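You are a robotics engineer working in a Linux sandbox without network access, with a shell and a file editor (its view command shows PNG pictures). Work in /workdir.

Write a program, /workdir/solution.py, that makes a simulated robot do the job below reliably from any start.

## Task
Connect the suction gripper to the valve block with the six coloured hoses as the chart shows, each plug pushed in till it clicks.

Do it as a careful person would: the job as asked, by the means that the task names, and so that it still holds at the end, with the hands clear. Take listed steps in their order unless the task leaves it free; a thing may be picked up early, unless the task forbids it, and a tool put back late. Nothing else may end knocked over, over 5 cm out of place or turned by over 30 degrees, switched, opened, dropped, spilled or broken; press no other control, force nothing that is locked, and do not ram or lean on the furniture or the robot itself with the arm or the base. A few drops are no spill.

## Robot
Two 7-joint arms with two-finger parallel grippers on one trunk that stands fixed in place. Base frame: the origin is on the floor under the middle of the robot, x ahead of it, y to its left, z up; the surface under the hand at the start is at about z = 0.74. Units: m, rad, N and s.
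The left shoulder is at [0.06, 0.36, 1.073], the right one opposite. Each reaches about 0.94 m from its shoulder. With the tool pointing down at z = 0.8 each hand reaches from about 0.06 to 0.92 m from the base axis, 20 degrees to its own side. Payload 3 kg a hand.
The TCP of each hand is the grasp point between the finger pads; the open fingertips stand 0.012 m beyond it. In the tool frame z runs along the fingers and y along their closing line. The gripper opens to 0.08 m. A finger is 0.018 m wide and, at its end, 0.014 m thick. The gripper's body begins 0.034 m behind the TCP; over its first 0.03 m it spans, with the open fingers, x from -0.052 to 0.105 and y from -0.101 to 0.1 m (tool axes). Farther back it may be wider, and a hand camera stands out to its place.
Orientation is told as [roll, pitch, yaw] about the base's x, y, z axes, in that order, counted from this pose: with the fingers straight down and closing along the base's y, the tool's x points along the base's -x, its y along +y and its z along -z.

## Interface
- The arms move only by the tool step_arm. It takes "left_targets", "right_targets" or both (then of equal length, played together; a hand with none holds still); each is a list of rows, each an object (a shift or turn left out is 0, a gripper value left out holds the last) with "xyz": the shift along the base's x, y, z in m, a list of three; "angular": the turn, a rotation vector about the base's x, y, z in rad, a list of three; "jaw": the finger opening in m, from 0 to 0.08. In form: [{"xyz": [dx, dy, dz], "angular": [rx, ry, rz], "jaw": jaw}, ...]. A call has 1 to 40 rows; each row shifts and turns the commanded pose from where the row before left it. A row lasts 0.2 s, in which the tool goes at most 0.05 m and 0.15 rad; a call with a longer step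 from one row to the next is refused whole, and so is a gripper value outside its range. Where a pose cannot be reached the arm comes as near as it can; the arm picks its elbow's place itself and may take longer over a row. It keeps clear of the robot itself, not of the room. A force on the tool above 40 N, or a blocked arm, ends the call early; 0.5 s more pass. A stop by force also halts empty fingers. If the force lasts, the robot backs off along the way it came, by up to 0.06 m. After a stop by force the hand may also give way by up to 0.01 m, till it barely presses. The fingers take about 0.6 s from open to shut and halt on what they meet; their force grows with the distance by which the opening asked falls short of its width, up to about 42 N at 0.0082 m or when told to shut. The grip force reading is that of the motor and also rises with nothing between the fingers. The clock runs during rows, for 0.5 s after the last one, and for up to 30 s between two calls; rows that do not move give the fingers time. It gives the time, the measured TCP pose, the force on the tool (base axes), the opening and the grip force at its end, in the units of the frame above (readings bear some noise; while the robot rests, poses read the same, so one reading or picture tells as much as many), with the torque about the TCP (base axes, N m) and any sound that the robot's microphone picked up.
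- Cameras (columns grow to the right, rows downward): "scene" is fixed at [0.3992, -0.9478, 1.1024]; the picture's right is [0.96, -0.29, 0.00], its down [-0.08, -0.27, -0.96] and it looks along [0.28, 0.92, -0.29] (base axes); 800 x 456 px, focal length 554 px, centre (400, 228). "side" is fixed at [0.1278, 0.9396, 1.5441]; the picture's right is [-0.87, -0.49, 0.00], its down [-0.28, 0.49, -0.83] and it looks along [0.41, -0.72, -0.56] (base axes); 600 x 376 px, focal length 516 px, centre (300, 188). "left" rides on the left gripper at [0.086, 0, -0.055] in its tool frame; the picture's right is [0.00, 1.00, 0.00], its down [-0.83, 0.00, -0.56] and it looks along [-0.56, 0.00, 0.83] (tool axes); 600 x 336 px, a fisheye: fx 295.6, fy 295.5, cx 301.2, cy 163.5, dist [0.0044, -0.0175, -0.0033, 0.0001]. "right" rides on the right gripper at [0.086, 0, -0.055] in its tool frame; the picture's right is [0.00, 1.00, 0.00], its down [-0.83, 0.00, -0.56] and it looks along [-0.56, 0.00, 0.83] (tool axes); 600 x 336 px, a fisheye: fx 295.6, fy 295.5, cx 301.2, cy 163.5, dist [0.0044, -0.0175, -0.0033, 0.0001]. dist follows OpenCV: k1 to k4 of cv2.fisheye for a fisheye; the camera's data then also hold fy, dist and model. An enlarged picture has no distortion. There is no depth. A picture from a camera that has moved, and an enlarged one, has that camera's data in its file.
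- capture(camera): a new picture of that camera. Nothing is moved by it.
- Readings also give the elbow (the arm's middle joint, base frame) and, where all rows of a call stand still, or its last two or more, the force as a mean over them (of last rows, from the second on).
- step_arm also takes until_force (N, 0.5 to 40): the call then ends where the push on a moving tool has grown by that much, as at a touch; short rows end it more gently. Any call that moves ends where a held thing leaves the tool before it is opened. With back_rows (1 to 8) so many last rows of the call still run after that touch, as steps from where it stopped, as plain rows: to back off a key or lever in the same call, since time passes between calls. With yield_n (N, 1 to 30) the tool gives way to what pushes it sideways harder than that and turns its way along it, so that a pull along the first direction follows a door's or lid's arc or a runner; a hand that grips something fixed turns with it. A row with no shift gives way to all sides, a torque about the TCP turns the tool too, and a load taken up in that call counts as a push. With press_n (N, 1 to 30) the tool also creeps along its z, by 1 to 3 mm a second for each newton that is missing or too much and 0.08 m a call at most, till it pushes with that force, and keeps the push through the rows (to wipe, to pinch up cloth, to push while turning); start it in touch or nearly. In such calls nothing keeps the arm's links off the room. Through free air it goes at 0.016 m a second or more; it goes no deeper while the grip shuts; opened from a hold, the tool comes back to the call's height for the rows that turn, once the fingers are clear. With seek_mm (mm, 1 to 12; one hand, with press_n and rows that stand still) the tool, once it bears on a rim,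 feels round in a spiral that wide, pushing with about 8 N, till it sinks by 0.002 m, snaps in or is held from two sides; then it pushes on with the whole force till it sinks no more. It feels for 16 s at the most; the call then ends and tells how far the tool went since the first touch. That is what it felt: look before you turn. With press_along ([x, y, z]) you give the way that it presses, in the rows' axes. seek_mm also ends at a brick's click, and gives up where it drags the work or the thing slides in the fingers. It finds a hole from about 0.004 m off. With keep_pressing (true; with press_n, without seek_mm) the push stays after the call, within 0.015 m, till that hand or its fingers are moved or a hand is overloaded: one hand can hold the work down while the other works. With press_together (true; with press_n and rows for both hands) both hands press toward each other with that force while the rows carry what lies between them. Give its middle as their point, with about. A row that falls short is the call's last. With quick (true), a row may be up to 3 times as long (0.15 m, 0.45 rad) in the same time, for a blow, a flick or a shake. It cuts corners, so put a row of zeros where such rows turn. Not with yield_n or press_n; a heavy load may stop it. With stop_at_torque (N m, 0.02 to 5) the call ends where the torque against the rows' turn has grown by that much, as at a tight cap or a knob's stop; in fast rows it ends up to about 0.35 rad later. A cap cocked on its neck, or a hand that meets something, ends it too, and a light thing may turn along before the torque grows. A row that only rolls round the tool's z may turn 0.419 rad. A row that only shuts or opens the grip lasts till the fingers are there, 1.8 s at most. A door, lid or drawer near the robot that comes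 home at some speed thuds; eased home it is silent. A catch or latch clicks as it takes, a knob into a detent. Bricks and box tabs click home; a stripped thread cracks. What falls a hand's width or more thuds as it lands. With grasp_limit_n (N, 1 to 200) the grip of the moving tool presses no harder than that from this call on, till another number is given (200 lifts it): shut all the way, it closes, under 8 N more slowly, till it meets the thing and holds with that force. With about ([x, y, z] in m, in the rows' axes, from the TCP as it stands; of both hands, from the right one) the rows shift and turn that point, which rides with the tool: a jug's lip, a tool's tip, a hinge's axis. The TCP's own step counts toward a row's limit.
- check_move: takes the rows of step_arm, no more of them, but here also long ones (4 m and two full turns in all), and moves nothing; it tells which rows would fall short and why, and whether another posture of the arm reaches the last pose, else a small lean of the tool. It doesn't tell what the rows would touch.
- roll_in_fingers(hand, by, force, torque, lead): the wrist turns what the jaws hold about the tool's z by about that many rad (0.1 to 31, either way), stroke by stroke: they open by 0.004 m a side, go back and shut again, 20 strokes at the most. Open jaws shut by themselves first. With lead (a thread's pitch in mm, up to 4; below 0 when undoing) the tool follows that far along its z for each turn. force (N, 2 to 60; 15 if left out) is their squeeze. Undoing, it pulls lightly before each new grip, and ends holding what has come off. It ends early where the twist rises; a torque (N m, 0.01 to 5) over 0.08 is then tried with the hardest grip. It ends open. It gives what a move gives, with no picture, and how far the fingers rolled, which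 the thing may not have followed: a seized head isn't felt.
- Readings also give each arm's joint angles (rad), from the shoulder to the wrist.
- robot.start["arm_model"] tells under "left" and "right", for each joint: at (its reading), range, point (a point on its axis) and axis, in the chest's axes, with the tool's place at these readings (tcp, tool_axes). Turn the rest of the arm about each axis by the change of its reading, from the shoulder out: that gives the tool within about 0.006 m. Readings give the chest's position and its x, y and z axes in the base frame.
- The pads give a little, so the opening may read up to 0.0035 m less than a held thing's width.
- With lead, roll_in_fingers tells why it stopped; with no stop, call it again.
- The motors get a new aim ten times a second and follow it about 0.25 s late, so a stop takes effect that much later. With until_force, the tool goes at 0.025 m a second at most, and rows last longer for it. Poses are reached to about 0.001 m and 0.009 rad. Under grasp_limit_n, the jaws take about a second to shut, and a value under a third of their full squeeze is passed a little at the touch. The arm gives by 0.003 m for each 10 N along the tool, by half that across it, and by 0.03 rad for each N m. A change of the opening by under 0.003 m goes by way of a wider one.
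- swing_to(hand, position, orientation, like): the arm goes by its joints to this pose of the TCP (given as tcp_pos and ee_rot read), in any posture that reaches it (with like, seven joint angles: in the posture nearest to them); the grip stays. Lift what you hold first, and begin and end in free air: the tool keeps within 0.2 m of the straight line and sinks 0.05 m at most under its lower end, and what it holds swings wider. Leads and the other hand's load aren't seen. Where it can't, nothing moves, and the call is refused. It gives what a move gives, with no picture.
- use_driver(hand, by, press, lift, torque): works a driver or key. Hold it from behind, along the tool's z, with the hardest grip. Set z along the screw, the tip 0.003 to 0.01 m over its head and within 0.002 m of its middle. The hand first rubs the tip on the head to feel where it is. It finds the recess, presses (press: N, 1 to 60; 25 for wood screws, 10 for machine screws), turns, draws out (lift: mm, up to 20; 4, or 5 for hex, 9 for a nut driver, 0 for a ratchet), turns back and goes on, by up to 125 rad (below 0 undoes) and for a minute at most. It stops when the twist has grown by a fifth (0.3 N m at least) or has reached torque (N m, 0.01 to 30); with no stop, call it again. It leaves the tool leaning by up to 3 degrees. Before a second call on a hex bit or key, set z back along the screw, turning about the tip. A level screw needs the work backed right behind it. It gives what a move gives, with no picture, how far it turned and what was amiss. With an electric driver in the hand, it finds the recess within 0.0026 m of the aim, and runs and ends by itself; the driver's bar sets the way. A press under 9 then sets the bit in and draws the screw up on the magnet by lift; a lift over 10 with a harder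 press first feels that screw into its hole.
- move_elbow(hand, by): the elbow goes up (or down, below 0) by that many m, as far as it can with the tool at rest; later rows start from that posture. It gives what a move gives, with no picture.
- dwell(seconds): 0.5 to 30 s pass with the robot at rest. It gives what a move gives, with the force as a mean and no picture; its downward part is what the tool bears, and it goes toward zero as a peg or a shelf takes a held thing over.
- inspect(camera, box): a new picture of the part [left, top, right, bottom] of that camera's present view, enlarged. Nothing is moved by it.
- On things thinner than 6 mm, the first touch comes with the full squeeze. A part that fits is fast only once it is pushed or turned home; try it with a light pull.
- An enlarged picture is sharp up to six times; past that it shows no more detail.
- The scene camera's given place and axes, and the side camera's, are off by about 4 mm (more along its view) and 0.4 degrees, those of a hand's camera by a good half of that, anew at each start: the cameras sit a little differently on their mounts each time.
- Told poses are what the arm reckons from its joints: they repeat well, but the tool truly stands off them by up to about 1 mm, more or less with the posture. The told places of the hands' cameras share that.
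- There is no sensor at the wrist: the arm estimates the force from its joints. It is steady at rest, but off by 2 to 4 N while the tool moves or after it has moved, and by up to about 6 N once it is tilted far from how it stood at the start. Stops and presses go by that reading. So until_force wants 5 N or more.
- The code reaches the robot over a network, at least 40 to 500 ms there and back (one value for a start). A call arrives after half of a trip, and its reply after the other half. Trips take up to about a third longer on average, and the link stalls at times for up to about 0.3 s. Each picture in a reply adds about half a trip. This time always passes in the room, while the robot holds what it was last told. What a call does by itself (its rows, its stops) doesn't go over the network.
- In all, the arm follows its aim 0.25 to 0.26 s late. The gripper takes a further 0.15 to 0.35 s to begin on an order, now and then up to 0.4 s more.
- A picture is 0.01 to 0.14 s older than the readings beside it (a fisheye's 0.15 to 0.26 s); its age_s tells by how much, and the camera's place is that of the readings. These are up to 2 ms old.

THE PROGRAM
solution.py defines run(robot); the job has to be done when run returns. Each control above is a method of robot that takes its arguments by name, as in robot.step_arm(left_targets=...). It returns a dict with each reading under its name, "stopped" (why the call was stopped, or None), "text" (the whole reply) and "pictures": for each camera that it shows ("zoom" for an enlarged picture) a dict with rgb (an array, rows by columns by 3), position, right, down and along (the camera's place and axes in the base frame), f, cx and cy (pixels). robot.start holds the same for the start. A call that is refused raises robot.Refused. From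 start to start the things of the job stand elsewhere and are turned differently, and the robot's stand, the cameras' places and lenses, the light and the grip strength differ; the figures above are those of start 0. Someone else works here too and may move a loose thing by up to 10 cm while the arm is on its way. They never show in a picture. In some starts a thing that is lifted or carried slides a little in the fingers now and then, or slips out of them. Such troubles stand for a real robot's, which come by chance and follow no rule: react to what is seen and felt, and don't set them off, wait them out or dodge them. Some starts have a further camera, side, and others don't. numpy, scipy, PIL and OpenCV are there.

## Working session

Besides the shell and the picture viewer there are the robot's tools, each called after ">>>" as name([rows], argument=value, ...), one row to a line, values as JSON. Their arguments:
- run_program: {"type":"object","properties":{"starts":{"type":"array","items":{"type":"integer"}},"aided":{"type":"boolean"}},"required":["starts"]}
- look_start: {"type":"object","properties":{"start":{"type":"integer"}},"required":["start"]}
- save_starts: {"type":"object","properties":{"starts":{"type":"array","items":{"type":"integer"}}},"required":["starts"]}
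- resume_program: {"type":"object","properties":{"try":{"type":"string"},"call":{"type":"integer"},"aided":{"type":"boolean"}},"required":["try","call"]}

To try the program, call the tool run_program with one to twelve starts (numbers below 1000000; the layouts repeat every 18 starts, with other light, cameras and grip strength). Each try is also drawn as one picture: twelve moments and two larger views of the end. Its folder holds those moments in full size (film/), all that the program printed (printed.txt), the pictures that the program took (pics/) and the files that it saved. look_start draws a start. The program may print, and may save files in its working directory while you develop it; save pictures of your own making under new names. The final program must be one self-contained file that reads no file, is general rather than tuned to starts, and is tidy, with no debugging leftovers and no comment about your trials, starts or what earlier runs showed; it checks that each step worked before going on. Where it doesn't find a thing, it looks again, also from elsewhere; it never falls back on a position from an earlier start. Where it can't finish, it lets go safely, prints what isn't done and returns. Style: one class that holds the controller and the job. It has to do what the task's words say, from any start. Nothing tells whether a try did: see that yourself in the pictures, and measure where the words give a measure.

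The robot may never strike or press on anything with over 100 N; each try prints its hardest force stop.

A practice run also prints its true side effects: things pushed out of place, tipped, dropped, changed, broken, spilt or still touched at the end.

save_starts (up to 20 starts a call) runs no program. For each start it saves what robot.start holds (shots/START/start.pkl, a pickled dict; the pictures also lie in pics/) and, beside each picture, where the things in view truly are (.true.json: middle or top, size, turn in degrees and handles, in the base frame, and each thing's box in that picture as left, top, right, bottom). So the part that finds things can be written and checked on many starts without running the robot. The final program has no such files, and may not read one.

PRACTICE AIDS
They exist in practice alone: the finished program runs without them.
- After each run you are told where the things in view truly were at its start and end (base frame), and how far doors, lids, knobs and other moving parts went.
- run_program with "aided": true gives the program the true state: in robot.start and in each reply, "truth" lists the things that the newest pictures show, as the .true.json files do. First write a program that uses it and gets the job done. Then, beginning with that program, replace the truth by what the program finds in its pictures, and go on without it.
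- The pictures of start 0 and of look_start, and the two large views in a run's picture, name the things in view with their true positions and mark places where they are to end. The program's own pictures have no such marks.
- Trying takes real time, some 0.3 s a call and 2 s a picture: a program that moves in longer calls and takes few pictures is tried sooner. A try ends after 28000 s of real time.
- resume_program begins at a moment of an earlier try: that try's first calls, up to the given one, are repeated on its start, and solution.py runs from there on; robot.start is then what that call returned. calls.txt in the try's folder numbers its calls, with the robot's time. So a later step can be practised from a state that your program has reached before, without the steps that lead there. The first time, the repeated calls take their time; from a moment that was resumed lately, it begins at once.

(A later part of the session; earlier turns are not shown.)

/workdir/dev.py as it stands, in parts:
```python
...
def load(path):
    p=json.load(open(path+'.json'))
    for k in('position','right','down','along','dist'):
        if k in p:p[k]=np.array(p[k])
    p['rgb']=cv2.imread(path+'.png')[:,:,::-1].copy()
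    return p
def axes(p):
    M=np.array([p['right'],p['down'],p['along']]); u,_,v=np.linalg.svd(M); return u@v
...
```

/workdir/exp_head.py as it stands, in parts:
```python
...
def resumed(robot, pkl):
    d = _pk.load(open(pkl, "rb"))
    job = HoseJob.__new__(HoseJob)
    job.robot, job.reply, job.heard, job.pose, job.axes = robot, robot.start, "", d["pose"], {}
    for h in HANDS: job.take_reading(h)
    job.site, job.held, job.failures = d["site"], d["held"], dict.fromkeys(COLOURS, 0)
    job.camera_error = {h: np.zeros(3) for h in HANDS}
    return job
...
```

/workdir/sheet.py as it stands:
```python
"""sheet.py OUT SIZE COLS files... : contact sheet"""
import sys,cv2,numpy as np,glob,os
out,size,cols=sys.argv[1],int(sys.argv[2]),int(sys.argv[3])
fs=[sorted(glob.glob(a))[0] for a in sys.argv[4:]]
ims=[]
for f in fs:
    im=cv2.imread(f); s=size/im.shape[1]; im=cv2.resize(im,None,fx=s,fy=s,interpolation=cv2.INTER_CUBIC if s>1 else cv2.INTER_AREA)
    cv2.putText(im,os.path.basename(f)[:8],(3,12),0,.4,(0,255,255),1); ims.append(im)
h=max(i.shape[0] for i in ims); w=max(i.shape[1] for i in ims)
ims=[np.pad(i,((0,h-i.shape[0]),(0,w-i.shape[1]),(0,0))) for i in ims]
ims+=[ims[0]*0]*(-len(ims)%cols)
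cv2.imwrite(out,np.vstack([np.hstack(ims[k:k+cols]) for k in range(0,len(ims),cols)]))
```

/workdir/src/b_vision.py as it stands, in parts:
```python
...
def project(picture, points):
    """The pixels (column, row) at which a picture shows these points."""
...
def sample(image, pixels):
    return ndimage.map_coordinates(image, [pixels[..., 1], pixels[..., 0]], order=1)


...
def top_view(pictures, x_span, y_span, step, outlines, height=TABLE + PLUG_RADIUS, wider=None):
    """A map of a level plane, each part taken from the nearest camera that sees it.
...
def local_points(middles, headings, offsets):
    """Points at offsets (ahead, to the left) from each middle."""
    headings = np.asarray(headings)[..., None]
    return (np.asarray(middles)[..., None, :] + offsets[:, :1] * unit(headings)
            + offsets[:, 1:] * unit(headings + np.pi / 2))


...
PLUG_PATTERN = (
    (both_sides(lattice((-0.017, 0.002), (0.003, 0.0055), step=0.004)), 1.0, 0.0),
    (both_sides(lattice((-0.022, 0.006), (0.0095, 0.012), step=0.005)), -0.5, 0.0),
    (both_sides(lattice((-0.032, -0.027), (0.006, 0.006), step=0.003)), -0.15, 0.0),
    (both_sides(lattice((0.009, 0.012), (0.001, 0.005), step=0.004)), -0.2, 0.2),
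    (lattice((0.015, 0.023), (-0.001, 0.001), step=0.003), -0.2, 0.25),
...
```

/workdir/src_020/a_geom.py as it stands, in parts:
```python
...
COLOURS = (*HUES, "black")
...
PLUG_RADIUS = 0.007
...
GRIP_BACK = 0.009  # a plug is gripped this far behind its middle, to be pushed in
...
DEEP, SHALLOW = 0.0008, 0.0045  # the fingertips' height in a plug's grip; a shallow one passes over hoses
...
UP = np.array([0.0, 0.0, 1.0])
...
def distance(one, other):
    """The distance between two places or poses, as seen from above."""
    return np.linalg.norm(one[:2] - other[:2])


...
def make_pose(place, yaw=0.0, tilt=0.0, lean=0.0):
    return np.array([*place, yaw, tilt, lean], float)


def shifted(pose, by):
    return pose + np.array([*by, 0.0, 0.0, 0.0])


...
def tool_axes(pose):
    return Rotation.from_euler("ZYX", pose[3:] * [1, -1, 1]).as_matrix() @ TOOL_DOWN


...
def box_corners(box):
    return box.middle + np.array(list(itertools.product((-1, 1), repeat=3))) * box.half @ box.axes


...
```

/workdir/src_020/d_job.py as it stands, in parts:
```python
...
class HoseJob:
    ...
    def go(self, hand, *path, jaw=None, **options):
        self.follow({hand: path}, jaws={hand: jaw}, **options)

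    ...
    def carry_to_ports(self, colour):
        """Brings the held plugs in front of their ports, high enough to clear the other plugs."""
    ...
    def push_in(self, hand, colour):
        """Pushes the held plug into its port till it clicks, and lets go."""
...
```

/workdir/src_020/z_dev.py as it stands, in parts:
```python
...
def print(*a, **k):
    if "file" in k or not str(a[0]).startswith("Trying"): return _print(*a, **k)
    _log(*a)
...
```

View /workdir/v/a.png

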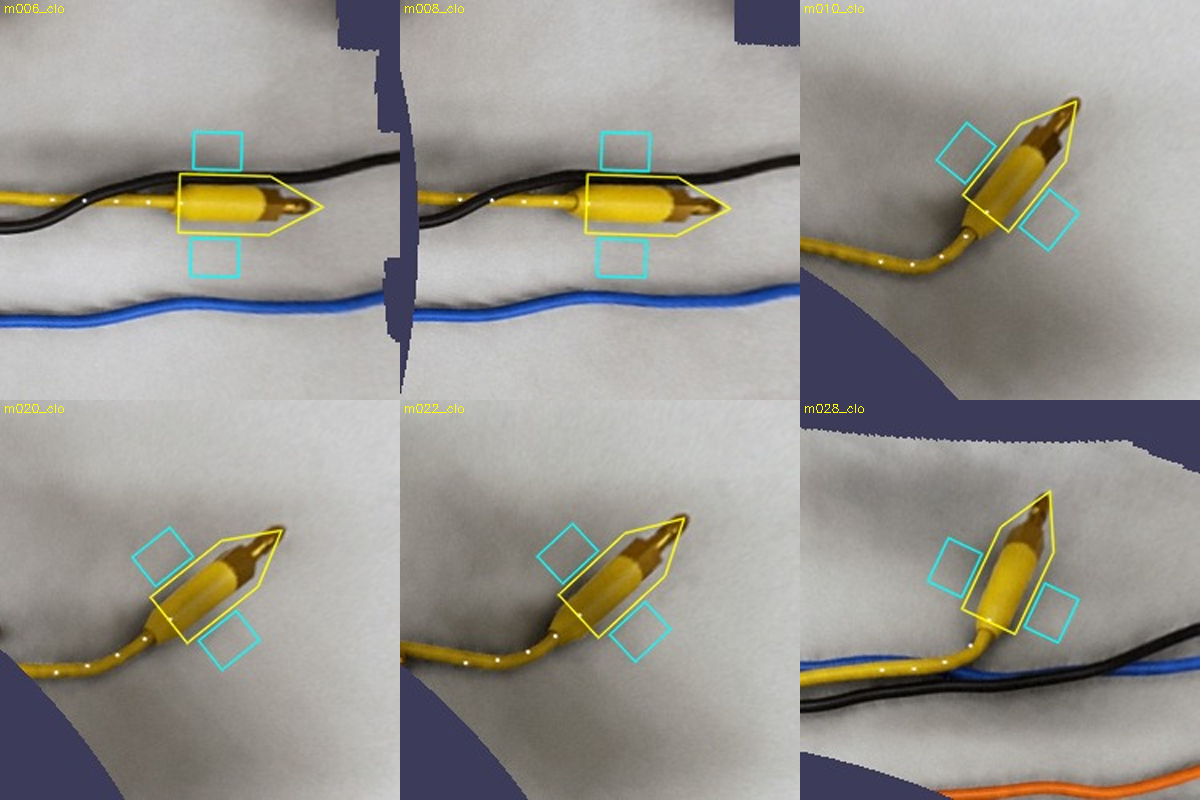

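```bash
cd /workdir && cat mkexp.sh exp_head.py | head -60; awk '{t=$1+0} t>0{c=t} (c>=219 && c<=316)' runs/027_start384/log.txt | sed 's/ J \[.*//; s/; the commanded.*//' | cut -c1-190 | grep -v "ends \|_map" | head -60; sed -n '/ 21[0-9]\.\| 22[0-9]\.\| 23[0-9]\./p' runs/027_start384/calls.txt | cut -c1-140 | head -20
```

```text
#!/bin/bash
cd /workdir; cat src/a_geom.py src/b_vision.py src/c_plan.py src/d_job.py exp_head.py $1 > solution.py; python -m py_compile solution.py

# ===== experiment harness
import pickle as _pk
np.set_printoptions(precision=3, suppress=True, linewidth=200)
def resumed(robot, pkl):
    d = _pk.load(open(pkl, "rb"))
    job = HoseJob.__new__(HoseJob)
    job.robot, job.reply, job.heard, job.pose, job.axes = robot, robot.start, "", d["pose"], {}
    for h in HANDS: job.take_reading(h)
    job.site, job.held, job.failures = d["site"], d["held"], dict.fromkeys(COLOURS, 0)
    job.camera_error = {h: np.zeros(3) for h in HANDS}
    return job
def snap(job, tag, cam="scene"):
    job.robot.capture(camera=cam)
    r = job.reply; print(tag, r["clock"], *[(r[h+"_tcp_pos"], r[h+"_width"], r[h+"_force"]) for h in HANDS if job.held[h]], job.heard)
 219.2     #78 r n=10  [0.6261, -0.4724, 1.0365] [-0.002, 0.201, -0.005] err [ 1.5 -1.2  1.5] F [0.2, -0.1, 0.9] w 0.08
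 219.2 drawing [0.64  0.054 0.835 1.581 0.26  0.   ] 0.82
 219.2 take {'r': 'yellow READY [ 0.666 -0.562  0.755 -0.699  0.26   0.   ] d=0.009 jaw=0.026 c=0.00'}
 225.3     #80 r n=15  [0.6678, -0.5639, 0.8161] [-0.002, -0.26, -0.703] err [ 1.8 -1.4  1.4] F [-0.9, -1.1, 1.3] w 0.0259
 225.3 close r yellow READY [ 0.672 -0.567  0.755 -0.679  0.26   0.   ] d=0.009 jaw=0.026 c=0.00 1.03 m010_close.jpg
 227.2     #82 r n=2  [0.6742, -0.5683, 0.7972] [-0.002, -0.26, -0.686] err [ 1.9 -1.4  2.5] F [-0.7, -0.2, 0.6] w 0.0259
 228.7     #83 r n=3  [0.674, -0.5679, 0.7767] [0.0, -0.26, -0.686] err [ 1.7 -1.   2. ] F [-1.4, -0.3, 0.6] w 0.0259
 229.9     #84 r n=2  [0.6727, -0.5673, 0.7751] [0.0, -0.26, -0.677] err [ 0.4 -0.4  0.4] F [-0.3, -0.3, 0.8] w 0.0259
 233.1     #85 r n=12 {'until_force': 8} [0.6724, -0.5675, 0.7551] [0.0, -0.26, -0.677] err [ 0.1 -0.6  0.4] F [-1.2, -0.2, 0.2] w 0.0259
 234.6     #86 r n=1  [0.6725, -0.5675, 0.7553] [0.0, -0.26, -0.677] err [ 0.2 -0.6  0.6] F [-1.1, -0.3, 0.1] w 0.0122
 234.6 gripped r 0.0122
 234.6 carry_to_ports yellow 
 240.8     #87 l n=27  [0.732, 0.1722, 0.8498] [-0.002, -0.258, 0.011] err [ 0.4 -0.6 -0.2] F [-1.6, -0.7, -0.2] w 0.0125
 240.8     #87 r n=27  [0.7313, -0.3139, 0.8495] [0.007, -0.264, 0.0] err [-0.  -0.6 -0.5] F [-1.3, -1.5, 0.5] w 0.0122
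 240.8 push_in l yellow seat [0.7526 0.1728 0.7832 0.0023 0.26   0.    ]
 242.5     #88 l n=4  [0.732, 0.1718, 0.8032] [-0.002, -0.258, 0.011] err [ 0.4 -1.   0. ] F [0.1, -2.4, -0.6] w 0.0125
 243.9     #89 l n=3  [0.7322, 0.1719, 0.7832] [-0.002, -0.258, 0.011] err [ 0.6 -0.9  0. ] F [-0.1, -0.9, 0.1] w 0.0125
 245.2     #90 l n=2  [0.7313, 0.1731, 0.7831] [-0.001, -0.258, 0.002] err [-0.3  0.3 -0.1] F [0.1, -0.2, 0.3] w 0.0125
 249.3     #91 l n=19 {'until_force': 23} [0.7538, 0.1738, 0.784] [-0.002, -0.255, 0.003] err [-12.8   0.9   0.8] F [-3.9, 0.9, 0.3] w 0.0125
            ['heard: snap', 'stopped in row 17 (left hand): the force on the tool changed by as much as was asked
 251.2     #92 l n=1  [0.7538, 0.1739, 0.7839] [-0.002, -0.256, 0.002] err [ 0.   0.1 -0.1] F [0.5, 0.5, -0.1] w 0.0243
 253.1     #93 l n=5  [0.754, 0.1724, 0.8897] [-0.002, -0.256, 0.002] err [ 0.2 -1.4 -0.3] F [0.1, -0.4, -0.5] w 0.0243
 257.1     #94 l n=16  [0.5014, 0.3974, 1.0344] [0.0, -0.002, -0.007] err [ 0.8 -1.4 -0.6] F [-0.8, -0.6, 1.4] w 0.0243
 257.1 push_in r yellow seat [ 0.7523 -0.3133  0.7833 -0.0007  0.26    0.    ]
 258.8     #95 r n=4  [0.7315, -0.3139, 0.8029] [0.007, -0.264, 0.002] err [ 0.2 -0.6 -0.4] F [-0.9, 0.7, 0.4] w 0.0122
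 260.2     #96 r n=3  [0.7314, -0.3144, 0.7827] [0.007, -0.264, 0.0] err [ 0.1 -1.1 -0.6] F [-0.9, -0.2, 0.6] w 0.0122
 261.4     #97 r n=2  [0.7311, -0.3129, 0.7833] [-0.001, -0.26, 0.003] err [-0.2  0.4  0. ] F [-0.8, -0.9, 0.1] w 0.0122
 265.6     #98 r n=19 {'until_force': 23} [0.7531, -0.3128, 0.7801] [-0.002, -0.249, 0.005] err [-13.2   0.5  -3.2] F [-1.1, -0.9, 0.5] w 0.0122
            ['stopped in row 17 (right hand): the force on the tool changed by as much as was asked
 283.4     #99 r n=3 {'press_n': 22, 'seek_mm': 6} [0.7586, -0.3123, 0.7706] [-0.004, -0.221, 0.002] err [ 5.5  0.5 -9.5] F [-2.9, 0.1, 2.0] w 0.0122
            ['the right tool went since the first touch: [0.0054, 0.0007, -0.0089]', 'stopped in row 3 (right hand): it sank and bears again, or is held from two sides
 286.1     #100 r n=12 {'until_force': 28} [0.7586, -0.3123, 0.7708] [-0.005, -0.213, 0.003] err [-13.    0.   -8.8] F [-2.2, -0.7, 0.3] w 0.0122
            ['stopped in row 9 (right hand): the force on the tool changed by as much as was asked
 287.7     #101 r n=4  [0.7323, -0.3122, 0.7705] [-0.003, -0.228, 0.005] err [ 1.   0.1 -0.3] F [0.1, -0.8, 1.0] w 0.0122
 289.3     #102 r n=3  [0.7313, -0.3133, 0.7827] [0.005, -0.272, -0.005] err [-0.  -0.  -0.6] F [-0.7, -0.7, 0.2] w 0.0122
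 294.0     #103 r n=19 {'until_force': 23} [0.7584, -0.3129, 0.7752] [0.007, -0.26, -0.005] err [-7.9  0.4 -8.1] F [-19.8, 0.1, -4.7] w 0.0125
 311.0     #104 r n=3 {'press_n': 22, 'seek_mm': 11} [0.7619, -0.3167, 0.7719] [0.005, -0.27, -0.007] err [ -4.4  -3.4 -11.4] F [-12.1, -6.3, 7.9] w 0.0125
            ['the right tool went since the first touch: [0.0036, -0.0038, -0.0036]']
 313.9     #105 r n=12 {'until_force': 28} [0.7619, -0.3169, 0.7719] [0.003, -0.257, -0.004] err [-13.   -0.2  -9. ] F [-6.9, 0.1, 4.7] w 0.0125
            ['stopped in row 11 (right hand): the force on the tool passed its limit at 41 N (the readings are from after the stop)
 315.7     #106 r n=5  [0.7328, -0.3163, 0.7719] [0.005, -0.255, -0.004] err [1.5 0.6 0. ] F [-0.2, -0.3, 2.0] w 0.0125
 315.7   !! push_in the yellow plug in the right hand did not click
 315.7   !! push_in the yellow plug in the right hand did not click
 315.7 Trying again: the yellow plug in the right hand did not click.
 315.7 lay_out right 
 315.7 laying {'r': array([ 0.635, -0.542,  0.775, -1.571,  0.26 ,  0.   ])}
75 210.2 s step_arm
76 215.8 s step_arm
77 216.2 s capture
78 219.2 s step_arm
79 219.5 s capture
80 225.3 s step_arm
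81 225.7 s capture
82 227.2 s step_arm
83 228.7 s step_arm
84 229.9 s step_arm
85 233.1 s step_arm
86 234.6 s step_arm
```

```bash
cd /workdir
ls runs/027_start384/v02*.pkl runs/026_start376/v02*.pkl | tr '\n' ' '
cat > v/e1.py <<'E'
import os
def zoom(job, hand, tag):
    p = job.robot.start["pictures"]["scene"] if "scene" in job.robot.start.get("pictures", {}) else None
    r = job.robot.capture(camera="scene"); p = r["pictures"]["scene"]
    c = project(p, job.pose[hand][:3] * [1, 1, 0] + [0, 0, max(job.reply[hand + "_tcp_pos"][2] - 0.005, 0.75)])
    s = 60 if hand == "right" else 30
    z = job.robot.inspect(camera="scene", box=[int(c[0] - s), int(c[1] - s * .6), int(c[0] + s), int(c[1] + s * .6)])["pictures"]["zoom"]
    cv2.imwrite("z_%s.png" % tag, z["rgb"][:, :, ::-1])
def show(job, hand, tag):
    r = job.reply; print(tag, r[hand + "_tcp_pos"], r[hand + "_width"], r[hand + "_force"], r[hand + "_grip_force"], job.heard, r["stopped"])
def run(robot):
    job = resumed(robot, "/workdir/runs/027_start384/v0225.pkl"); hand = "right"
    pose = make_pose([0.6723, -0.5669, 0.7547], -0.679, 0.26)
    job.pose[hand] = shifted(pose, UP * 0.02); job.axes[hand] = tool_axes(pose)
    grip = Record(colour="yellow", pose=pose.copy(), ready=True, radius=PLUG_RADIUS, cost=0, slack=GRIP_BACK, heading=-0.679, jaw=0.026)
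    zoom(job, hand, "0above")
    job.go(hand, shifted(pose, UP * 0.0045), pace=0.002, until_force=8); show(job, hand, "high")
    job.step({hand: [{"jaw": 0.0}]}, grasp_limit_n=3); show(job, hand, "light")
    zoom(job, hand, "1light")
    job.go(hand, shifted(pose, -UP * 0.0015), pace=0.0015); show(job, hand, "pressed")
    zoom(job, hand, "2pressed")
    job.step({hand: [{"jaw": 0.0}]}, grasp_limit_n=200); show(job, hand, "tight")
    grip.width = job.reply[hand + "_width"]; grip.pose[2] = job.reply[hand + "_tcp_pos"][2]; job.held[hand] = grip
    job.carry_to_ports("yellow"); zoom(job, hand, "3carried")
    step = job.step
    def logged(rows, **k):
        r = step(rows, **k)
        if k: show(job, hand, str(list(k)))
        return r
    job.step = logged
    try: job.push_in(hand, "yellow"); print("clicked")
    except Setback as e: print(e)
E
./mkexp.sh v/e1.py
```

```text
runs/026_start376/v0261.pkl runs/026_start376/v0268.pkl runs/027_start384/v0219.pkl runs/027_start384/v0225.pkl 
```

>>> resume_program(try="027_start384", call=84)

```text
start 384: the program crashed; ended at 231 s after 2 calls; force stops 0; side effects: yellow hose a is still touched; picture: runs/028_start384/film.png
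truly, at the start (base frame, m): blue hose middle [0.67, -0.083, 0.743]; blue hose plug middle [0.662, 0.229, 0.747], turned -178.0 degrees; blue hose plug middle [0.679, -0.394, 0.747], turned -178.0 degrees; red hose middle [0.573, 0.052, 0.743]; red hose plug middle [0.593, 0.362, 0.747], turned 177.0 degrees; red hose plug middle [0.55, -0.259, 0.747], turned 176.0 degrees; yellow hose middle [0.742, 0.033, 0.744]; yellow hose plug middle [0.778, 0.342, 0.747], turned -7.0 degrees; yellow hose plug middle [0.702, -0.276, 0.747], turned -8.0 degrees; green hose middle [0.605, -0.151, 0.744]; green hose plug middle [0.556, 0.155, 0.747], turned -163.0 degrees; green hose plug middle [0.636, -0.461, 0.747], turned -175.0 degrees; black hose middle [0.733, 0.007, 0.744]; black hose plug middle [0.728, 0.315, 0.747], turned 171.0 degrees; black hose plug middle [0.722, -0.299, 0.747], turned 165.0 degrees; orange hose middle [0.614, -0.068, 0.744]
truly, at the end (base frame, m): blue hose middle [0.675, -0.083, 0.743]; blue hose plug middle [0.662, 0.227, 0.747], turned -179.0 degrees; blue hose plug middle [0.679, -0.393, 0.747], turned 172.0 degrees; red hose middle [0.573, 0.052, 0.743]; red hose plug middle [0.593, 0.362, 0.747], turned 177.0 degrees; red hose plug middle [0.55, -0.259, 0.747], turned 176.0 degrees; yellow hose middle [0.658, -0.274, 0.761]; yellow hose plug middle [0.635, 0.028, 0.812], turned 0.0 degrees; yellow hose plug middle [0.674, -0.567, 0.751], turned 28.0 degrees; green hose middle [0.605, -0.151, 0.744]; green hose plug middle [0.556, 0.155, 0.747], turned -163.0 degrees; green hose plug middle [0.636, -0.461, 0.747], turned -175.0 degrees; black hose middle [0.702, -0.292, 0.745]; black hose plug middle [0.672, 0.004, 0.747], turned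 169.0 degrees; black hose plug middle [0.846, -0.559, 0.747], turned -143.0 degrees; orange hose middle [0.615, -0.068, 0.744]
Traceback (most recent call last):
  File "solution.py", line 1550, in run
    zoom(job, hand, "0above")
    ~~~~^^^^^^^^^^^^^^^^^^^^^
  File "solution.py", line 1541, in zoom
    z = job.robot.inspect(camera="scene", box=[int(c[0] - s), int(c[1] - s * .6), int(c[0] + s), int(c[1] + s * .6)])["pictures"]["zoom"]
        ~~~~~~~~~~~~~~~~~^^^^^^^^^^^^^^^^^^^^^^^^^^^^^^^^^^^^^^^^^^^^^^^^^^^^^^^^^^^^^^^^^^^^^^^^^^^^^^^^^^^^^^^^^^^^
Refused: 469 is not a number from 0 to 456
```

```bash
cd /workdir && python - <<'E'
s=open('v/e1.py').read()
s=s.replace("    s = 60 if","    c = np.minimum(c, [735, 415])\n    s = 60 if")
open('v/e1.py','w').write(s)
E
./mkexp.sh v/e1.py
```

```text
(no output)
```

>>> resume_program(try="027_start384", call=84)

```text
start 384: the program ran to its end; ended at 264 s after 19 calls; force stops 0; side effects: yellow hose a is still touched; picture: runs/029_start384/film.png
truly, at the start (base frame, m): blue hose middle [0.67, -0.083, 0.743]; blue hose plug middle [0.662, 0.229, 0.747], turned -178.0 degrees; blue hose plug middle [0.679, -0.394, 0.747], turned -178.0 degrees; red hose middle [0.573, 0.052, 0.743]; red hose plug middle [0.593, 0.362, 0.747], turned 177.0 degrees; red hose plug middle [0.55, -0.259, 0.747], turned 176.0 degrees; yellow hose middle [0.742, 0.033, 0.744]; yellow hose plug middle [0.778, 0.342, 0.747], turned -7.0 degrees; yellow hose plug middle [0.702, -0.276, 0.747], turned -8.0 degrees; green hose middle [0.605, -0.151, 0.744]; green hose plug middle [0.556, 0.155, 0.747], turned -163.0 degrees; green hose plug middle [0.636, -0.461, 0.747], turned -175.0 degrees; black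 hose middle [0.733, 0.007, 0.744]; black hose plug middle [0.728, 0.315, 0.747], turned 171.0 degrees; black hose plug middle [0.722, -0.299, 0.747], turned 165.0 degrees; orange hose middle [0.614, -0.068, 0.744]
truly, at the end (base frame, m): blue hose middle [0.675, -0.083, 0.743]; blue hose plug middle [0.662, 0.227, 0.747], turned -179.0 degrees; blue hose plug middle [0.679, -0.393, 0.747], turned 172.0 degrees; red hose middle [0.573, 0.052, 0.743]; red hose plug middle [0.593, 0.362, 0.747], turned 177.0 degrees; red hose plug middle [0.55, -0.259, 0.747], turned 176.0 degrees; yellow hose middle [0.665, -0.06, 0.778]; yellow hose plug middle [0.742, 0.173, 0.842], turned -90.0 degrees; yellow hose plug middle [0.763, -0.312, 0.776], turned 89.0 degrees; green hose middle [0.605, -0.151, 0.744]; green hose plug middle [0.556, 0.155, 0.747], turned -163.0 degrees; green hose plug middle [0.636, -0.461, 0.747], turned -175.0 degrees; black hose middle [0.687, -0.189, 0.745]; black hose plug middle [0.668, 0.11, 0.747], turned 164.0 degrees; black hose plug middle [0.791, -0.48, 0.747], turned -156.0 degrees; orange hose middle [0.615, -0.068, 0.744]
high [0.6728, -0.5673, 0.7594] 0.0259 [-1.4, -0.4, 0.7] 0.0  None
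light [0.6727, -0.5672, 0.7594] 0.0131 [-1.3, -0.3, 0.6] 4.9  None
pressed [0.673, -0.5674, 0.7545] 0.0134 [-0.3, -0.7, 2.8] 3.5  None
tight [0.6727, -0.5673, 0.7544] 0.0125 [-1.1, -0.8, 3.5] 39.7  None
['until_force'] [0.7621, -0.3122, 0.7834] 0.0125 [-12.8, 1.7, 4.4] 39.7 heard: snap None
clicked
```

```bash
cd /workdir && python sheet.py v/a.png 500 2 runs/029_start384/z_*.png; cat offline.py; cat pushes.py | head -30
```

```text
import sys,glob,re,pickle
exec(open('/workdir/src/a_geom.py').read()+open('/workdir/src/b_vision.py').read()+open('/workdir/src/c_plan.py').read())
import dev
np.set_printoptions(precision=3,suppress=True)
def site_of(run):
    L=open(run+'/log.txt').read()
    arr=lambda t:np.array(t.replace(',',' ').split(),float)
    a=[arr(x) for x in re.findall(r'array\(\[(.*?)\]',re.search(r' blocks .*',L)[0])]
    chart=arr(re.findall(r'letters .* \[(.*?)\]\n',L)[-1])
    rows=dict(left=a[0],right=a[1]); c='blue red yellow green black orange'.split()
    return Record(shoulders={h:np.array([.06,.36*SIDE[h],1.073]) for h in HANDS},rows=rows,misses=[],face=min(r[0] for r in rows.values()),middle=np.mean([r[1] for r in rows.values()]),
      solids=[b for r in rows.values() for b in block_solids(r,r[1]<0)]+[chart_solid(chart)],ports={'left':dict(zip(c,range(6))),'right':dict(zip(c,[2,0,4,1,5,3]))},err=dict(left=a[2],right=a[3]),seated={})
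def surveys(run,site):
    F=sorted(glob.glob(run+'/pics/*_left.json')+glob.glob(run+'/pics/*_right.json')); import json
    ok=[f for f in F if abs(json.load(open(f))['position'][0]-site.face+.36)<.004 and abs(json.load(open(f))['position'][2]-1.09)<.004 and '000_' not in f]
    for f,g in zip(ok,ok[1:]):
        if 'left' in f and 'right' in g and F.index(g)==F.index(f)+1:
            P=[]
            for h,x in zip(HANDS,(f,g)):
                p=dev.load(x[:-5]); tcp=p['position']+[.086,0,-.055]; p['position']=p['position']+site.err[h]@camera_axes(p)
                p['hands']=[carried(make_pose(tcp),q) for q in hand_parts(0.08)[:2]]; P.append(p)
            yield f,top_view(P,(site.face-.38,site.face+.2),(site.middle-.75,site.middle+.75),.0015,[box_corners(b) for b in site.solids])
def view_of(run,t):
    """the map made at second t of a run, and the state then"""
    d=pickle.load(open(min(glob.glob(run+'/v*.pkl'),key=lambda f:abs(int(f[-8:-4])-t)),'rb')); a=d['args']
    if isinstance(d['site'].seated,set): d['site'].seated={(c,h):plug_solid(port_of(d['site'],h,c),d['site'].rows[h][2]) for c,h in d['site'].seated}
    return top_view(*a[:4],[box_corners(b) for b in d['site'].solids],*a[4:]),Record(**d)
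import re,sys,glob,numpy as np
for f in sorted(sum((glob.glob(f'runs/{a}*/log.txt') for a in sys.argv[1:]),[])):
    L=open(f).read().split('\n'); out=[]
    for i,l in enumerate(L):
        m=re.search(r'push_in (.) (\w+) seat \[(.*)\]',l)
        if not m: continue
        seat=np.array(m[3].split(),float); s=m[1]+m[2][:3]
        for j in range(i+1,min(i+45,len(L))):
            x=L[j]
            if '!!' in x: s+=' FAIL'; break
            if "until_force': 23" in x or 'press_n' in x:
                p=np.array(re.search(r'\} \[(.*?)\]',x)[1].split(','),float); s+=(' S' if 'press_n' in x else ' ')+'%.0f,%.1f,%.1f'%tuple(1e3*(p-seat[:3]))
            if 'snap' in x: break
        out.append(s)
    print(f.split('/')[1],' | '.join(out))
```

View /workdir/v/a.png

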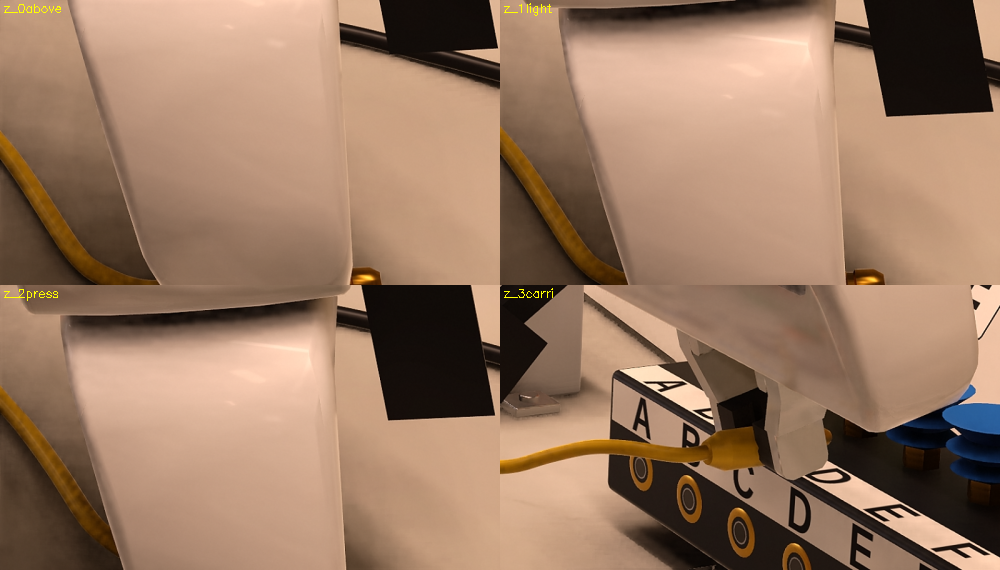

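```bash
cd /workdir && cat > v/stretch.py <<'E'
import sys; sys.path.insert(0,'/workdir')
from offline import *
from multiprocessing import Pool
def events(run):
    L=open(run+'/log.txt').read().split('\n'); last={}; out=[]
    for i,l in enumerate(L):
        m=re.match(r'\s*([\d.]+) close (.) (\w+) (READY|SHALLOW) \[(.*?)\].* (m\d+)_close',l)
        if m: last[m[2]]=dict(t=float(m[1]),hand=m[2],colour=m[3],kind=m[4],pose=np.array(m[5].split(),float),pic=m[6])
        if 'pull_out' in l: last.pop(l.split()[2][0],None)
        m=re.search(r'push_in (.) (\w+) seat \[(.*)\]',l)
        if m and m[1] in last:
            e=last.pop(m[1]); seat=np.array(m[3].split(),float); e['steps']=[]; e['ok']=False
            for x in L[i+1:i+45]:
                if '!!' in x: break
                if "until_force': 2" in x or 'press_n' in x: e['steps'].append(1e3*(np.array(re.search(r'\} \[(.*?)\]',x)[1].split(','),float)-seat[:3]))
                if 'snap' in x: e['ok']=True; break
            if e['steps']: out.append(e)
    return out
def work(run):
    res=[]
    for e in events(run):
        fs=[f for f in glob.glob(run+'/v*.pkl') if abs(int(f[-8:-4])-int(e['t']))<=1]
        for f in fs:
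            d=pickle.load(open(f,'rb')); a=d['args']
            if a[3]>0.001 or distance(np.array([np.mean(a[1]),np.mean(a[2])]),e['pose'])>0.05: continue
            view=top_view(*a[:4],[box_corners(b) for b in d['site'].solids],*a[4:])
            P=[p for p in view.plugs[e['colour']] if distance(p.middle,e['pose'])<0.03]
            if not P: continue
            e['layers']=[view.layers[e['colour']].astype(np.float16),view.layers['brass'].astype(np.float16)]; e['origin']=view.origin; e['plug']=P[0]; e['run']=run; e['image']=(np.clip(view.image*200,0,255)).astype(np.uint8); e['cam']=a[0][0]['position']
            res.append(e); break
    return res
if __name__=='__main__':
    runs=sorted(sum((glob.glob('/workdir/runs/%s_*'%r) for r in ('023','024','025','026','027')),[]))
    with Pool(4) as p: R=sum(p.map(work,runs),[])
    pickle.dump(R,open('/workdir/v/stretch.pkl','wb')); print(len(R), sum(not e['ok'] for e in R), sum(len(e['steps'])>1 for e in R))
E
time python v/stretch.py
```

```text
728 9 39
real	0m32.450s
user	1m0.561s
sys	0m2.413s
```

```bash
cd /workdir && cat > v/stretch2.py <<'E'
import sys; sys.path.insert(0,'/workdir')
from offline import *
R=pickle.load(open('v/stretch.pkl','rb'))
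PAT=PLUG_PATTERN
def profile(e):
    p=e['plug']; s=np.arange(-0.04,0.04,0.0005); c=np.arange(-0.011,0.0111,0.0005)
    g=np.stack(np.meshgrid(s,c,indexing='ij'),-1).reshape(-1,2)
    pts=local_points(p.middle,p.heading,g); px=((pts-e['origin'])/0.0006)[...,::-1]
    return s,[sample(l.astype(np.float32),px).reshape(len(s),len(c)) for l in e['layers']], np.stack([sample(e['image'][...,k],px).reshape(len(s),len(c)) for k in range(3)],-1)
rows=[]
for e in R:
    s,(own,brass),im=profile(e)
    w=own.sum(1)*0.5
    both=np.maximum(own,brass)[:,18:27].max(1)
    k=np.argmax((s>0.012)&(both<0.4)); tip=s[k]*1e3
    wide=(own[:,[14,30]].min(1)>0.5)|((own[:,12:16].max(1)>.5)&(own[:,29:33].max(1)>.5))
    j=np.flatnonzero((s<-0.008)&~wide); rear=s[j[-1]]*1e3 if len(j) else np.nan
    e['tip'],e['rear'],e['im']=tip,rear,im
    rows.append((tip,rear,tip-rear,e['steps'][-1][0],e['steps'][-1][2],len(e['steps']),e['ok']))
A=np.array(rows,float)
for kind in ('READY','SHALLOW'):
  for col in COLOURS:
    m=np.array([e['kind']==kind and e['colour']==col for e in R])&(A[:,5]==1)
    print(kind,col,m.sum(),*['%s'%np.nanpercentile(A[m,k],[2,16,50,84,98]).round(1) for k in (0,1,2,3)])
bad=[e for e in R if len(e['steps'])>1 or e['steps'][0][0]>7]
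for e in sorted(bad,key=lambda e:(e['ok'],-len(e['steps']))): print(e['run'][-12:],e['pic'],e['hand'],e['colour'][:3],e['kind'][0],'%.2f tip %.1f rear %.1f len %.1f'%(e['plug'].clarity,e['tip'],e['rear'],e['tip']-e['rear']),e['ok'],' '.join('%.0f,%.0f,%.0f'%tuple(x) for x in e['steps'][:3]))
bad=sorted(bad,key=lambda e:(e['ok'],-len(e['steps'])))[:40]
T=[cv2.putText(cv2.resize(e['im'].astype(np.uint8).transpose(1,0,2)[...,::-1].copy(),None,fx=2,fy=2),e['run'][-3:]+e['pic'],(2,10),0,.4,(255,0,255),1) for e in bad]
T+=[T[0]*0]*(-len(T)%4)
cv2.imwrite('v/a.png',np.vstack([np.hstack(T[i:i+4]) for i in range(0,len(T),4)]))
E
python v/stretch2.py
```

```text
READY red 106 [22.  22.5 23.  23.5 23.5] [-29.5 -29.  -28.5 -28.  -27.5] [50.  51.  51.5 52.  52.5] [0.9 1.9 3.  4.5 6. ]
READY orange 77 [21.5 22.  22.5 23.  23.5] [-30.5 -29.9 -29.5 -28.5 -27.3] [50.5 51.  52.  52.5 53. ] [1.  1.9 3.1 4.5 6. ]
READY yellow 81 [22.5 23.5 24.  24.5 25.5] [-26.  -24.5 -23.5 -21.  -15.8] [39.1 45.  47.5 48.5 50.2] [-1.2  0.6  2.2  3.1  4.6]
READY green 99 [22.  22.5 23.  23.5 23.5] [-28.5 -28.  -27.5 -26.5 -25.5] [48.5 49.5 50.  51.  51.5] [1.  1.9 3.1 4.7 7.5]
READY blue 76 [21.5 22.5 23.  23.  24. ] [-29.2 -28.5 -28.  -27.  -26. ] [49.3 50.  51.  51.5 52. ] [1.4 1.9 3.4 4.5 8.1]
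READY black 81 [22.4 23.5 24.  24.5 25. ] [-33.  -30.  -28.5 -27.   -8.5] [33.  51.  52.5 54.  56.7] [-0.6  0.4  1.8  3.4  4.8]
SHALLOW red 12 [22.  22.4 23.5 24.  24. ] [-29.4 -29.  -28.5 -27.  -26.6] [50.1 50.9 51.5 52.  52.8] [1.8 2.4 3.2 4.3 5.5]
SHALLOW orange 34 [21.5 22.1 23.  23.5 24.2] [-31.2 -29.5 -28.  -27.  -15. ] [37.6 50.1 51.5 52.  53. ] [0.3 1.4 2.7 4.  5.5]
SHALLOW yellow 29 [24.  24.2 24.5 25.5 26. ] [-26.  -25.  -23.5 -22.5 -13.5] [39.5 47.5 48.  49.3 50.2] [-1.3 -0.3  1.1  3.   6.4]
SHALLOW green 16 [22.7 23.  23.5 24.  24.5] [-26.5 -26.5 -26.  -25.5 -24.8] [48.7 49.  49.5 50.  50.5] [0.3 0.6 1.9 3.4 3.9]
SHALLOW blue 42 [21.9 23.  23.5 24.  24.6] [-29.  -27.5 -27.  -26.5 -24.9] [49.3 50.  50.5 51.  51.5] [-0.4  0.9  2.   4.1  7.6]
SHALLOW black 36 [20.2 24.5 25.  25.5 29.6] [-30.3 -27.  -26.  -24.7 -13.9] [36.1 49.7 50.5 52.  55.8] [-1.2 -0.8  0.6  3.3  5.2]
024_start308 m035 l gre S 1.59 tip 27.5 rear -30.0 len 57.5 False -3,-0,-4 0,-1,-10 0,-1,-11
026_start366 m018 l ora R 1.52 tip 25.0 rear -33.0 len 58.0 False 7,-0,-6 11,1,-0 11,1,0
026_start376 m008 l bla S 1.60 tip 26.5 rear -28.0 len 54.5 False -6,-0,-2 1,1,-8 1,2,-8
026_start376 m012 l bla R 1.57 tip 32.0 rear -33.5 len 65.5 False -6,-0,-1 -5,1,6 4,0,-6
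027_start380 m015 r yel S 1.16 tip 23.0 rear -20.0 len 43.0 False -9,0,-1 -3,-1,-8 -1,-1,-7
027_start384 m008 r yel S 1.51 tip 26.5 rear -28.0 len 54.5 False -15,1,-2 -15,-2,5 -7,-2,-8
027_start384 m010 r yel R 1.03 tip 31.5 rear -9.0 len 40.5 False 1,1,-3 6,1,-13 6,1,-12
027_start384 m020 r yel R 1.09 tip 31.5 rear -9.0 len 40.5 False -1,0,-1 -1,-2,5 10,-3,-6
027_start384 m022 r yel R 0.96 tip 32.0 rear -11.5 len 43.5 False 5,1,-5 8,-0,-12 10,-1,-13
023_start217 m002 r bla R 1.54 tip 25.0 rear -25.5 len 50.5 True -3,1,-1 -2,2,-0 2,2,1
023_start218 m010 l yel R 1.13 tip 18.5 rear -20.0 len 38.5 True -9,-0,1 -1,-0,2 2,0,-1
024_start310 m006 r bla S 1.50 tip 24.5 rear -26.5 len 51.0 True -7,1,0 2,0,3 8,0,-0
025_start326 m025 l blu S 1.42 tip 20.0 rear -25.0 len 45.0 True -9,0,1 -2,0,3 4,-0,-1
026_start372 m008 l bla R 1.33 tip 20.5 rear -16.0 len 36.5 True -10,0,2 -3,-0,4 3,-1,-2
027_start381 m007 r ora R 1.46 tip 20.5 rear -25.5 len 46.0 True -8,0,1 -1,1,3 5,1,-2
027_start384 m028 r yel R 1.43 tip 28.5 rear -27.0 len 55.5 True -7,0,-2 0,1,-4 6,1,-2
023_start218 m023 l gre S 1.07 tip 22.5 rear -9.0 len 31.5 True -5,0,1 5,0,2
023_start225 m011 l ora R 1.48 tip 22.0 rear -29.5 len 51.5 True -9,-1,-1 3,1,1
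024_start301 m010 r yel S 1.49 tip 24.5 rear -24.0 len 48.5 True -9,0,-1 3,2,2
024_start301 m008 l yel R 1.20 tip 23.5 rear -20.5 len 44.0 True -7,1,1 4,1,1
024_start303 m010 l yel R 1.28 tip 23.0 rear -23.0 len 46.0 True -7,0,1 4,0,1
024_start307 m022 r ora S 1.43 tip 22.5 rear -28.5 len 51.0 True -9,-0,-1 4,1,-5
024_start310 m025 l ora S 1.27 tip 22.5 rear -19.0 len 41.5 True -10,-1,-0 2,1,2
025_start325 m026 r yel R 1.45 tip 22.5 rear -24.0 len 46.5 True -11,0,-0 2,1,1
025_start325 m043 r ora S 1.48 tip 22.0 rear -26.0 len 48.0 True -8,1,0 3,1,1
025_start326 m008 r yel R 1.42 tip 23.5 rear -26.0 len 49.5 True -7,1,0 4,0,2
025_start328 m029 r red S 1.44 tip 22.5 rear -30.0 len 52.5 True 1,1,-1 6,0,4
025_start344 m019 r ora S 1.43 tip 19.0 rear -26.5 len 45.5 True -10,0,-0 2,1,1
025_start601 m026 r red S 1.50 tip 23.0 rear -27.5 len 50.5 True 3,1,-5 9,1,-9
025_start608 m023 r ora R 1.39 tip 19.0 rear -28.0 len 47.0 True -6,-0,1 4,-1,2
026_start363 m005 r yel S 1.53 tip 24.0 rear -24.5 len 48.5 True -7,0,-1 6,2,-8
026_start363 m009 l ora S 1.57 tip 25.0 rear -30.0 len 55.0 True -10,-2,-1 2,1,-5
026_start363 m013 l blu R 1.38 tip 20.5 rear -26.5 len 47.0 True -8,-0,0 4,1,2
026_start363 m033 r gre R 1.44 tip 22.5 rear -25.5 len 48.0 True -8,0,0 5,4,3
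026_start373 m008 l yel R 1.16 tip 23.5 rear -19.5 len 43.0 True -7,-0,1 4,-0,2
026_start376 m010 r bla S 1.51 tip 25.0 rear -25.5 len 50.5 True -0,1,-1 3,1,2
027_start380 m013 l yel R 1.23 tip 22.0 rear -20.5 len 42.5 True -9,0,1 3,0,2
027_start387 m020 r ora R 1.49 tip 22.0 rear -30.0 len 52.0 True -6,1,-0 5,1,1
027_start394 m020 l gre S 1.47 tip 24.0 rear -25.5 len 49.5 True -11,0,-0 1,1,1
025_start328 m010 r blu R 1.47 tip 22.5 rear -30.5 len 53.0 True 7,-0,1
025_start344 m025 r yel S 1.52 tip 24.0 rear -25.0 len 49.0 True 8,0,-1
025_start344 m035 l gre R 1.36 tip 22.5 rear -27.5 len 50.0 True 8,0,-2
025_start344 m027 r gre R 1.50 tip 23.0 rear -28.0 len 51.0 True 7,0,-0
025_start344 m038 r blu R 1.49 tip 22.5 rear -28.5 len 51.0 True 8,0,-0
025_start344 m041 r red R 1.52 tip 23.5 rear -29.0 len 52.5 True 8,0,-0
025_start601 m009 l bla R 1.43 tip 23.0 rear -31.5 len 54.5 True 8,1,-2
025_start601 m015 r yel R 1.51 tip 24.5 rear -23.5 len 48.0 True 8,1,-0
025_start601 m018 l blu S 1.50 tip 23.5 rear -27.0 len 50.5 True 9,1,-1
025_start601 m017 r blu R 1.49 tip 22.5 rear -28.0 len 50.5 True 8,1,0
025_start601 m022 r gre R 1.46 tip 23.5 rear -25.5 len 49.0 True 8,1,-0
026_start363 m018 r blu S 1.48 tip 22.5 rear -26.0 len 48.5 True 7,1,1
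026_start366 m023 r gre R 1.50 tip 23.5 rear -27.5 len 51.0 True 7,1,0
026_start370 m004 l blu R 1.49 tip 23.0 rear -28.0 len 51.0 True 8,-0,-2
026_start370 m019 l red R 1.49 tip 23.0 rear -27.5 len 50.5 True 7,-1,-1
```

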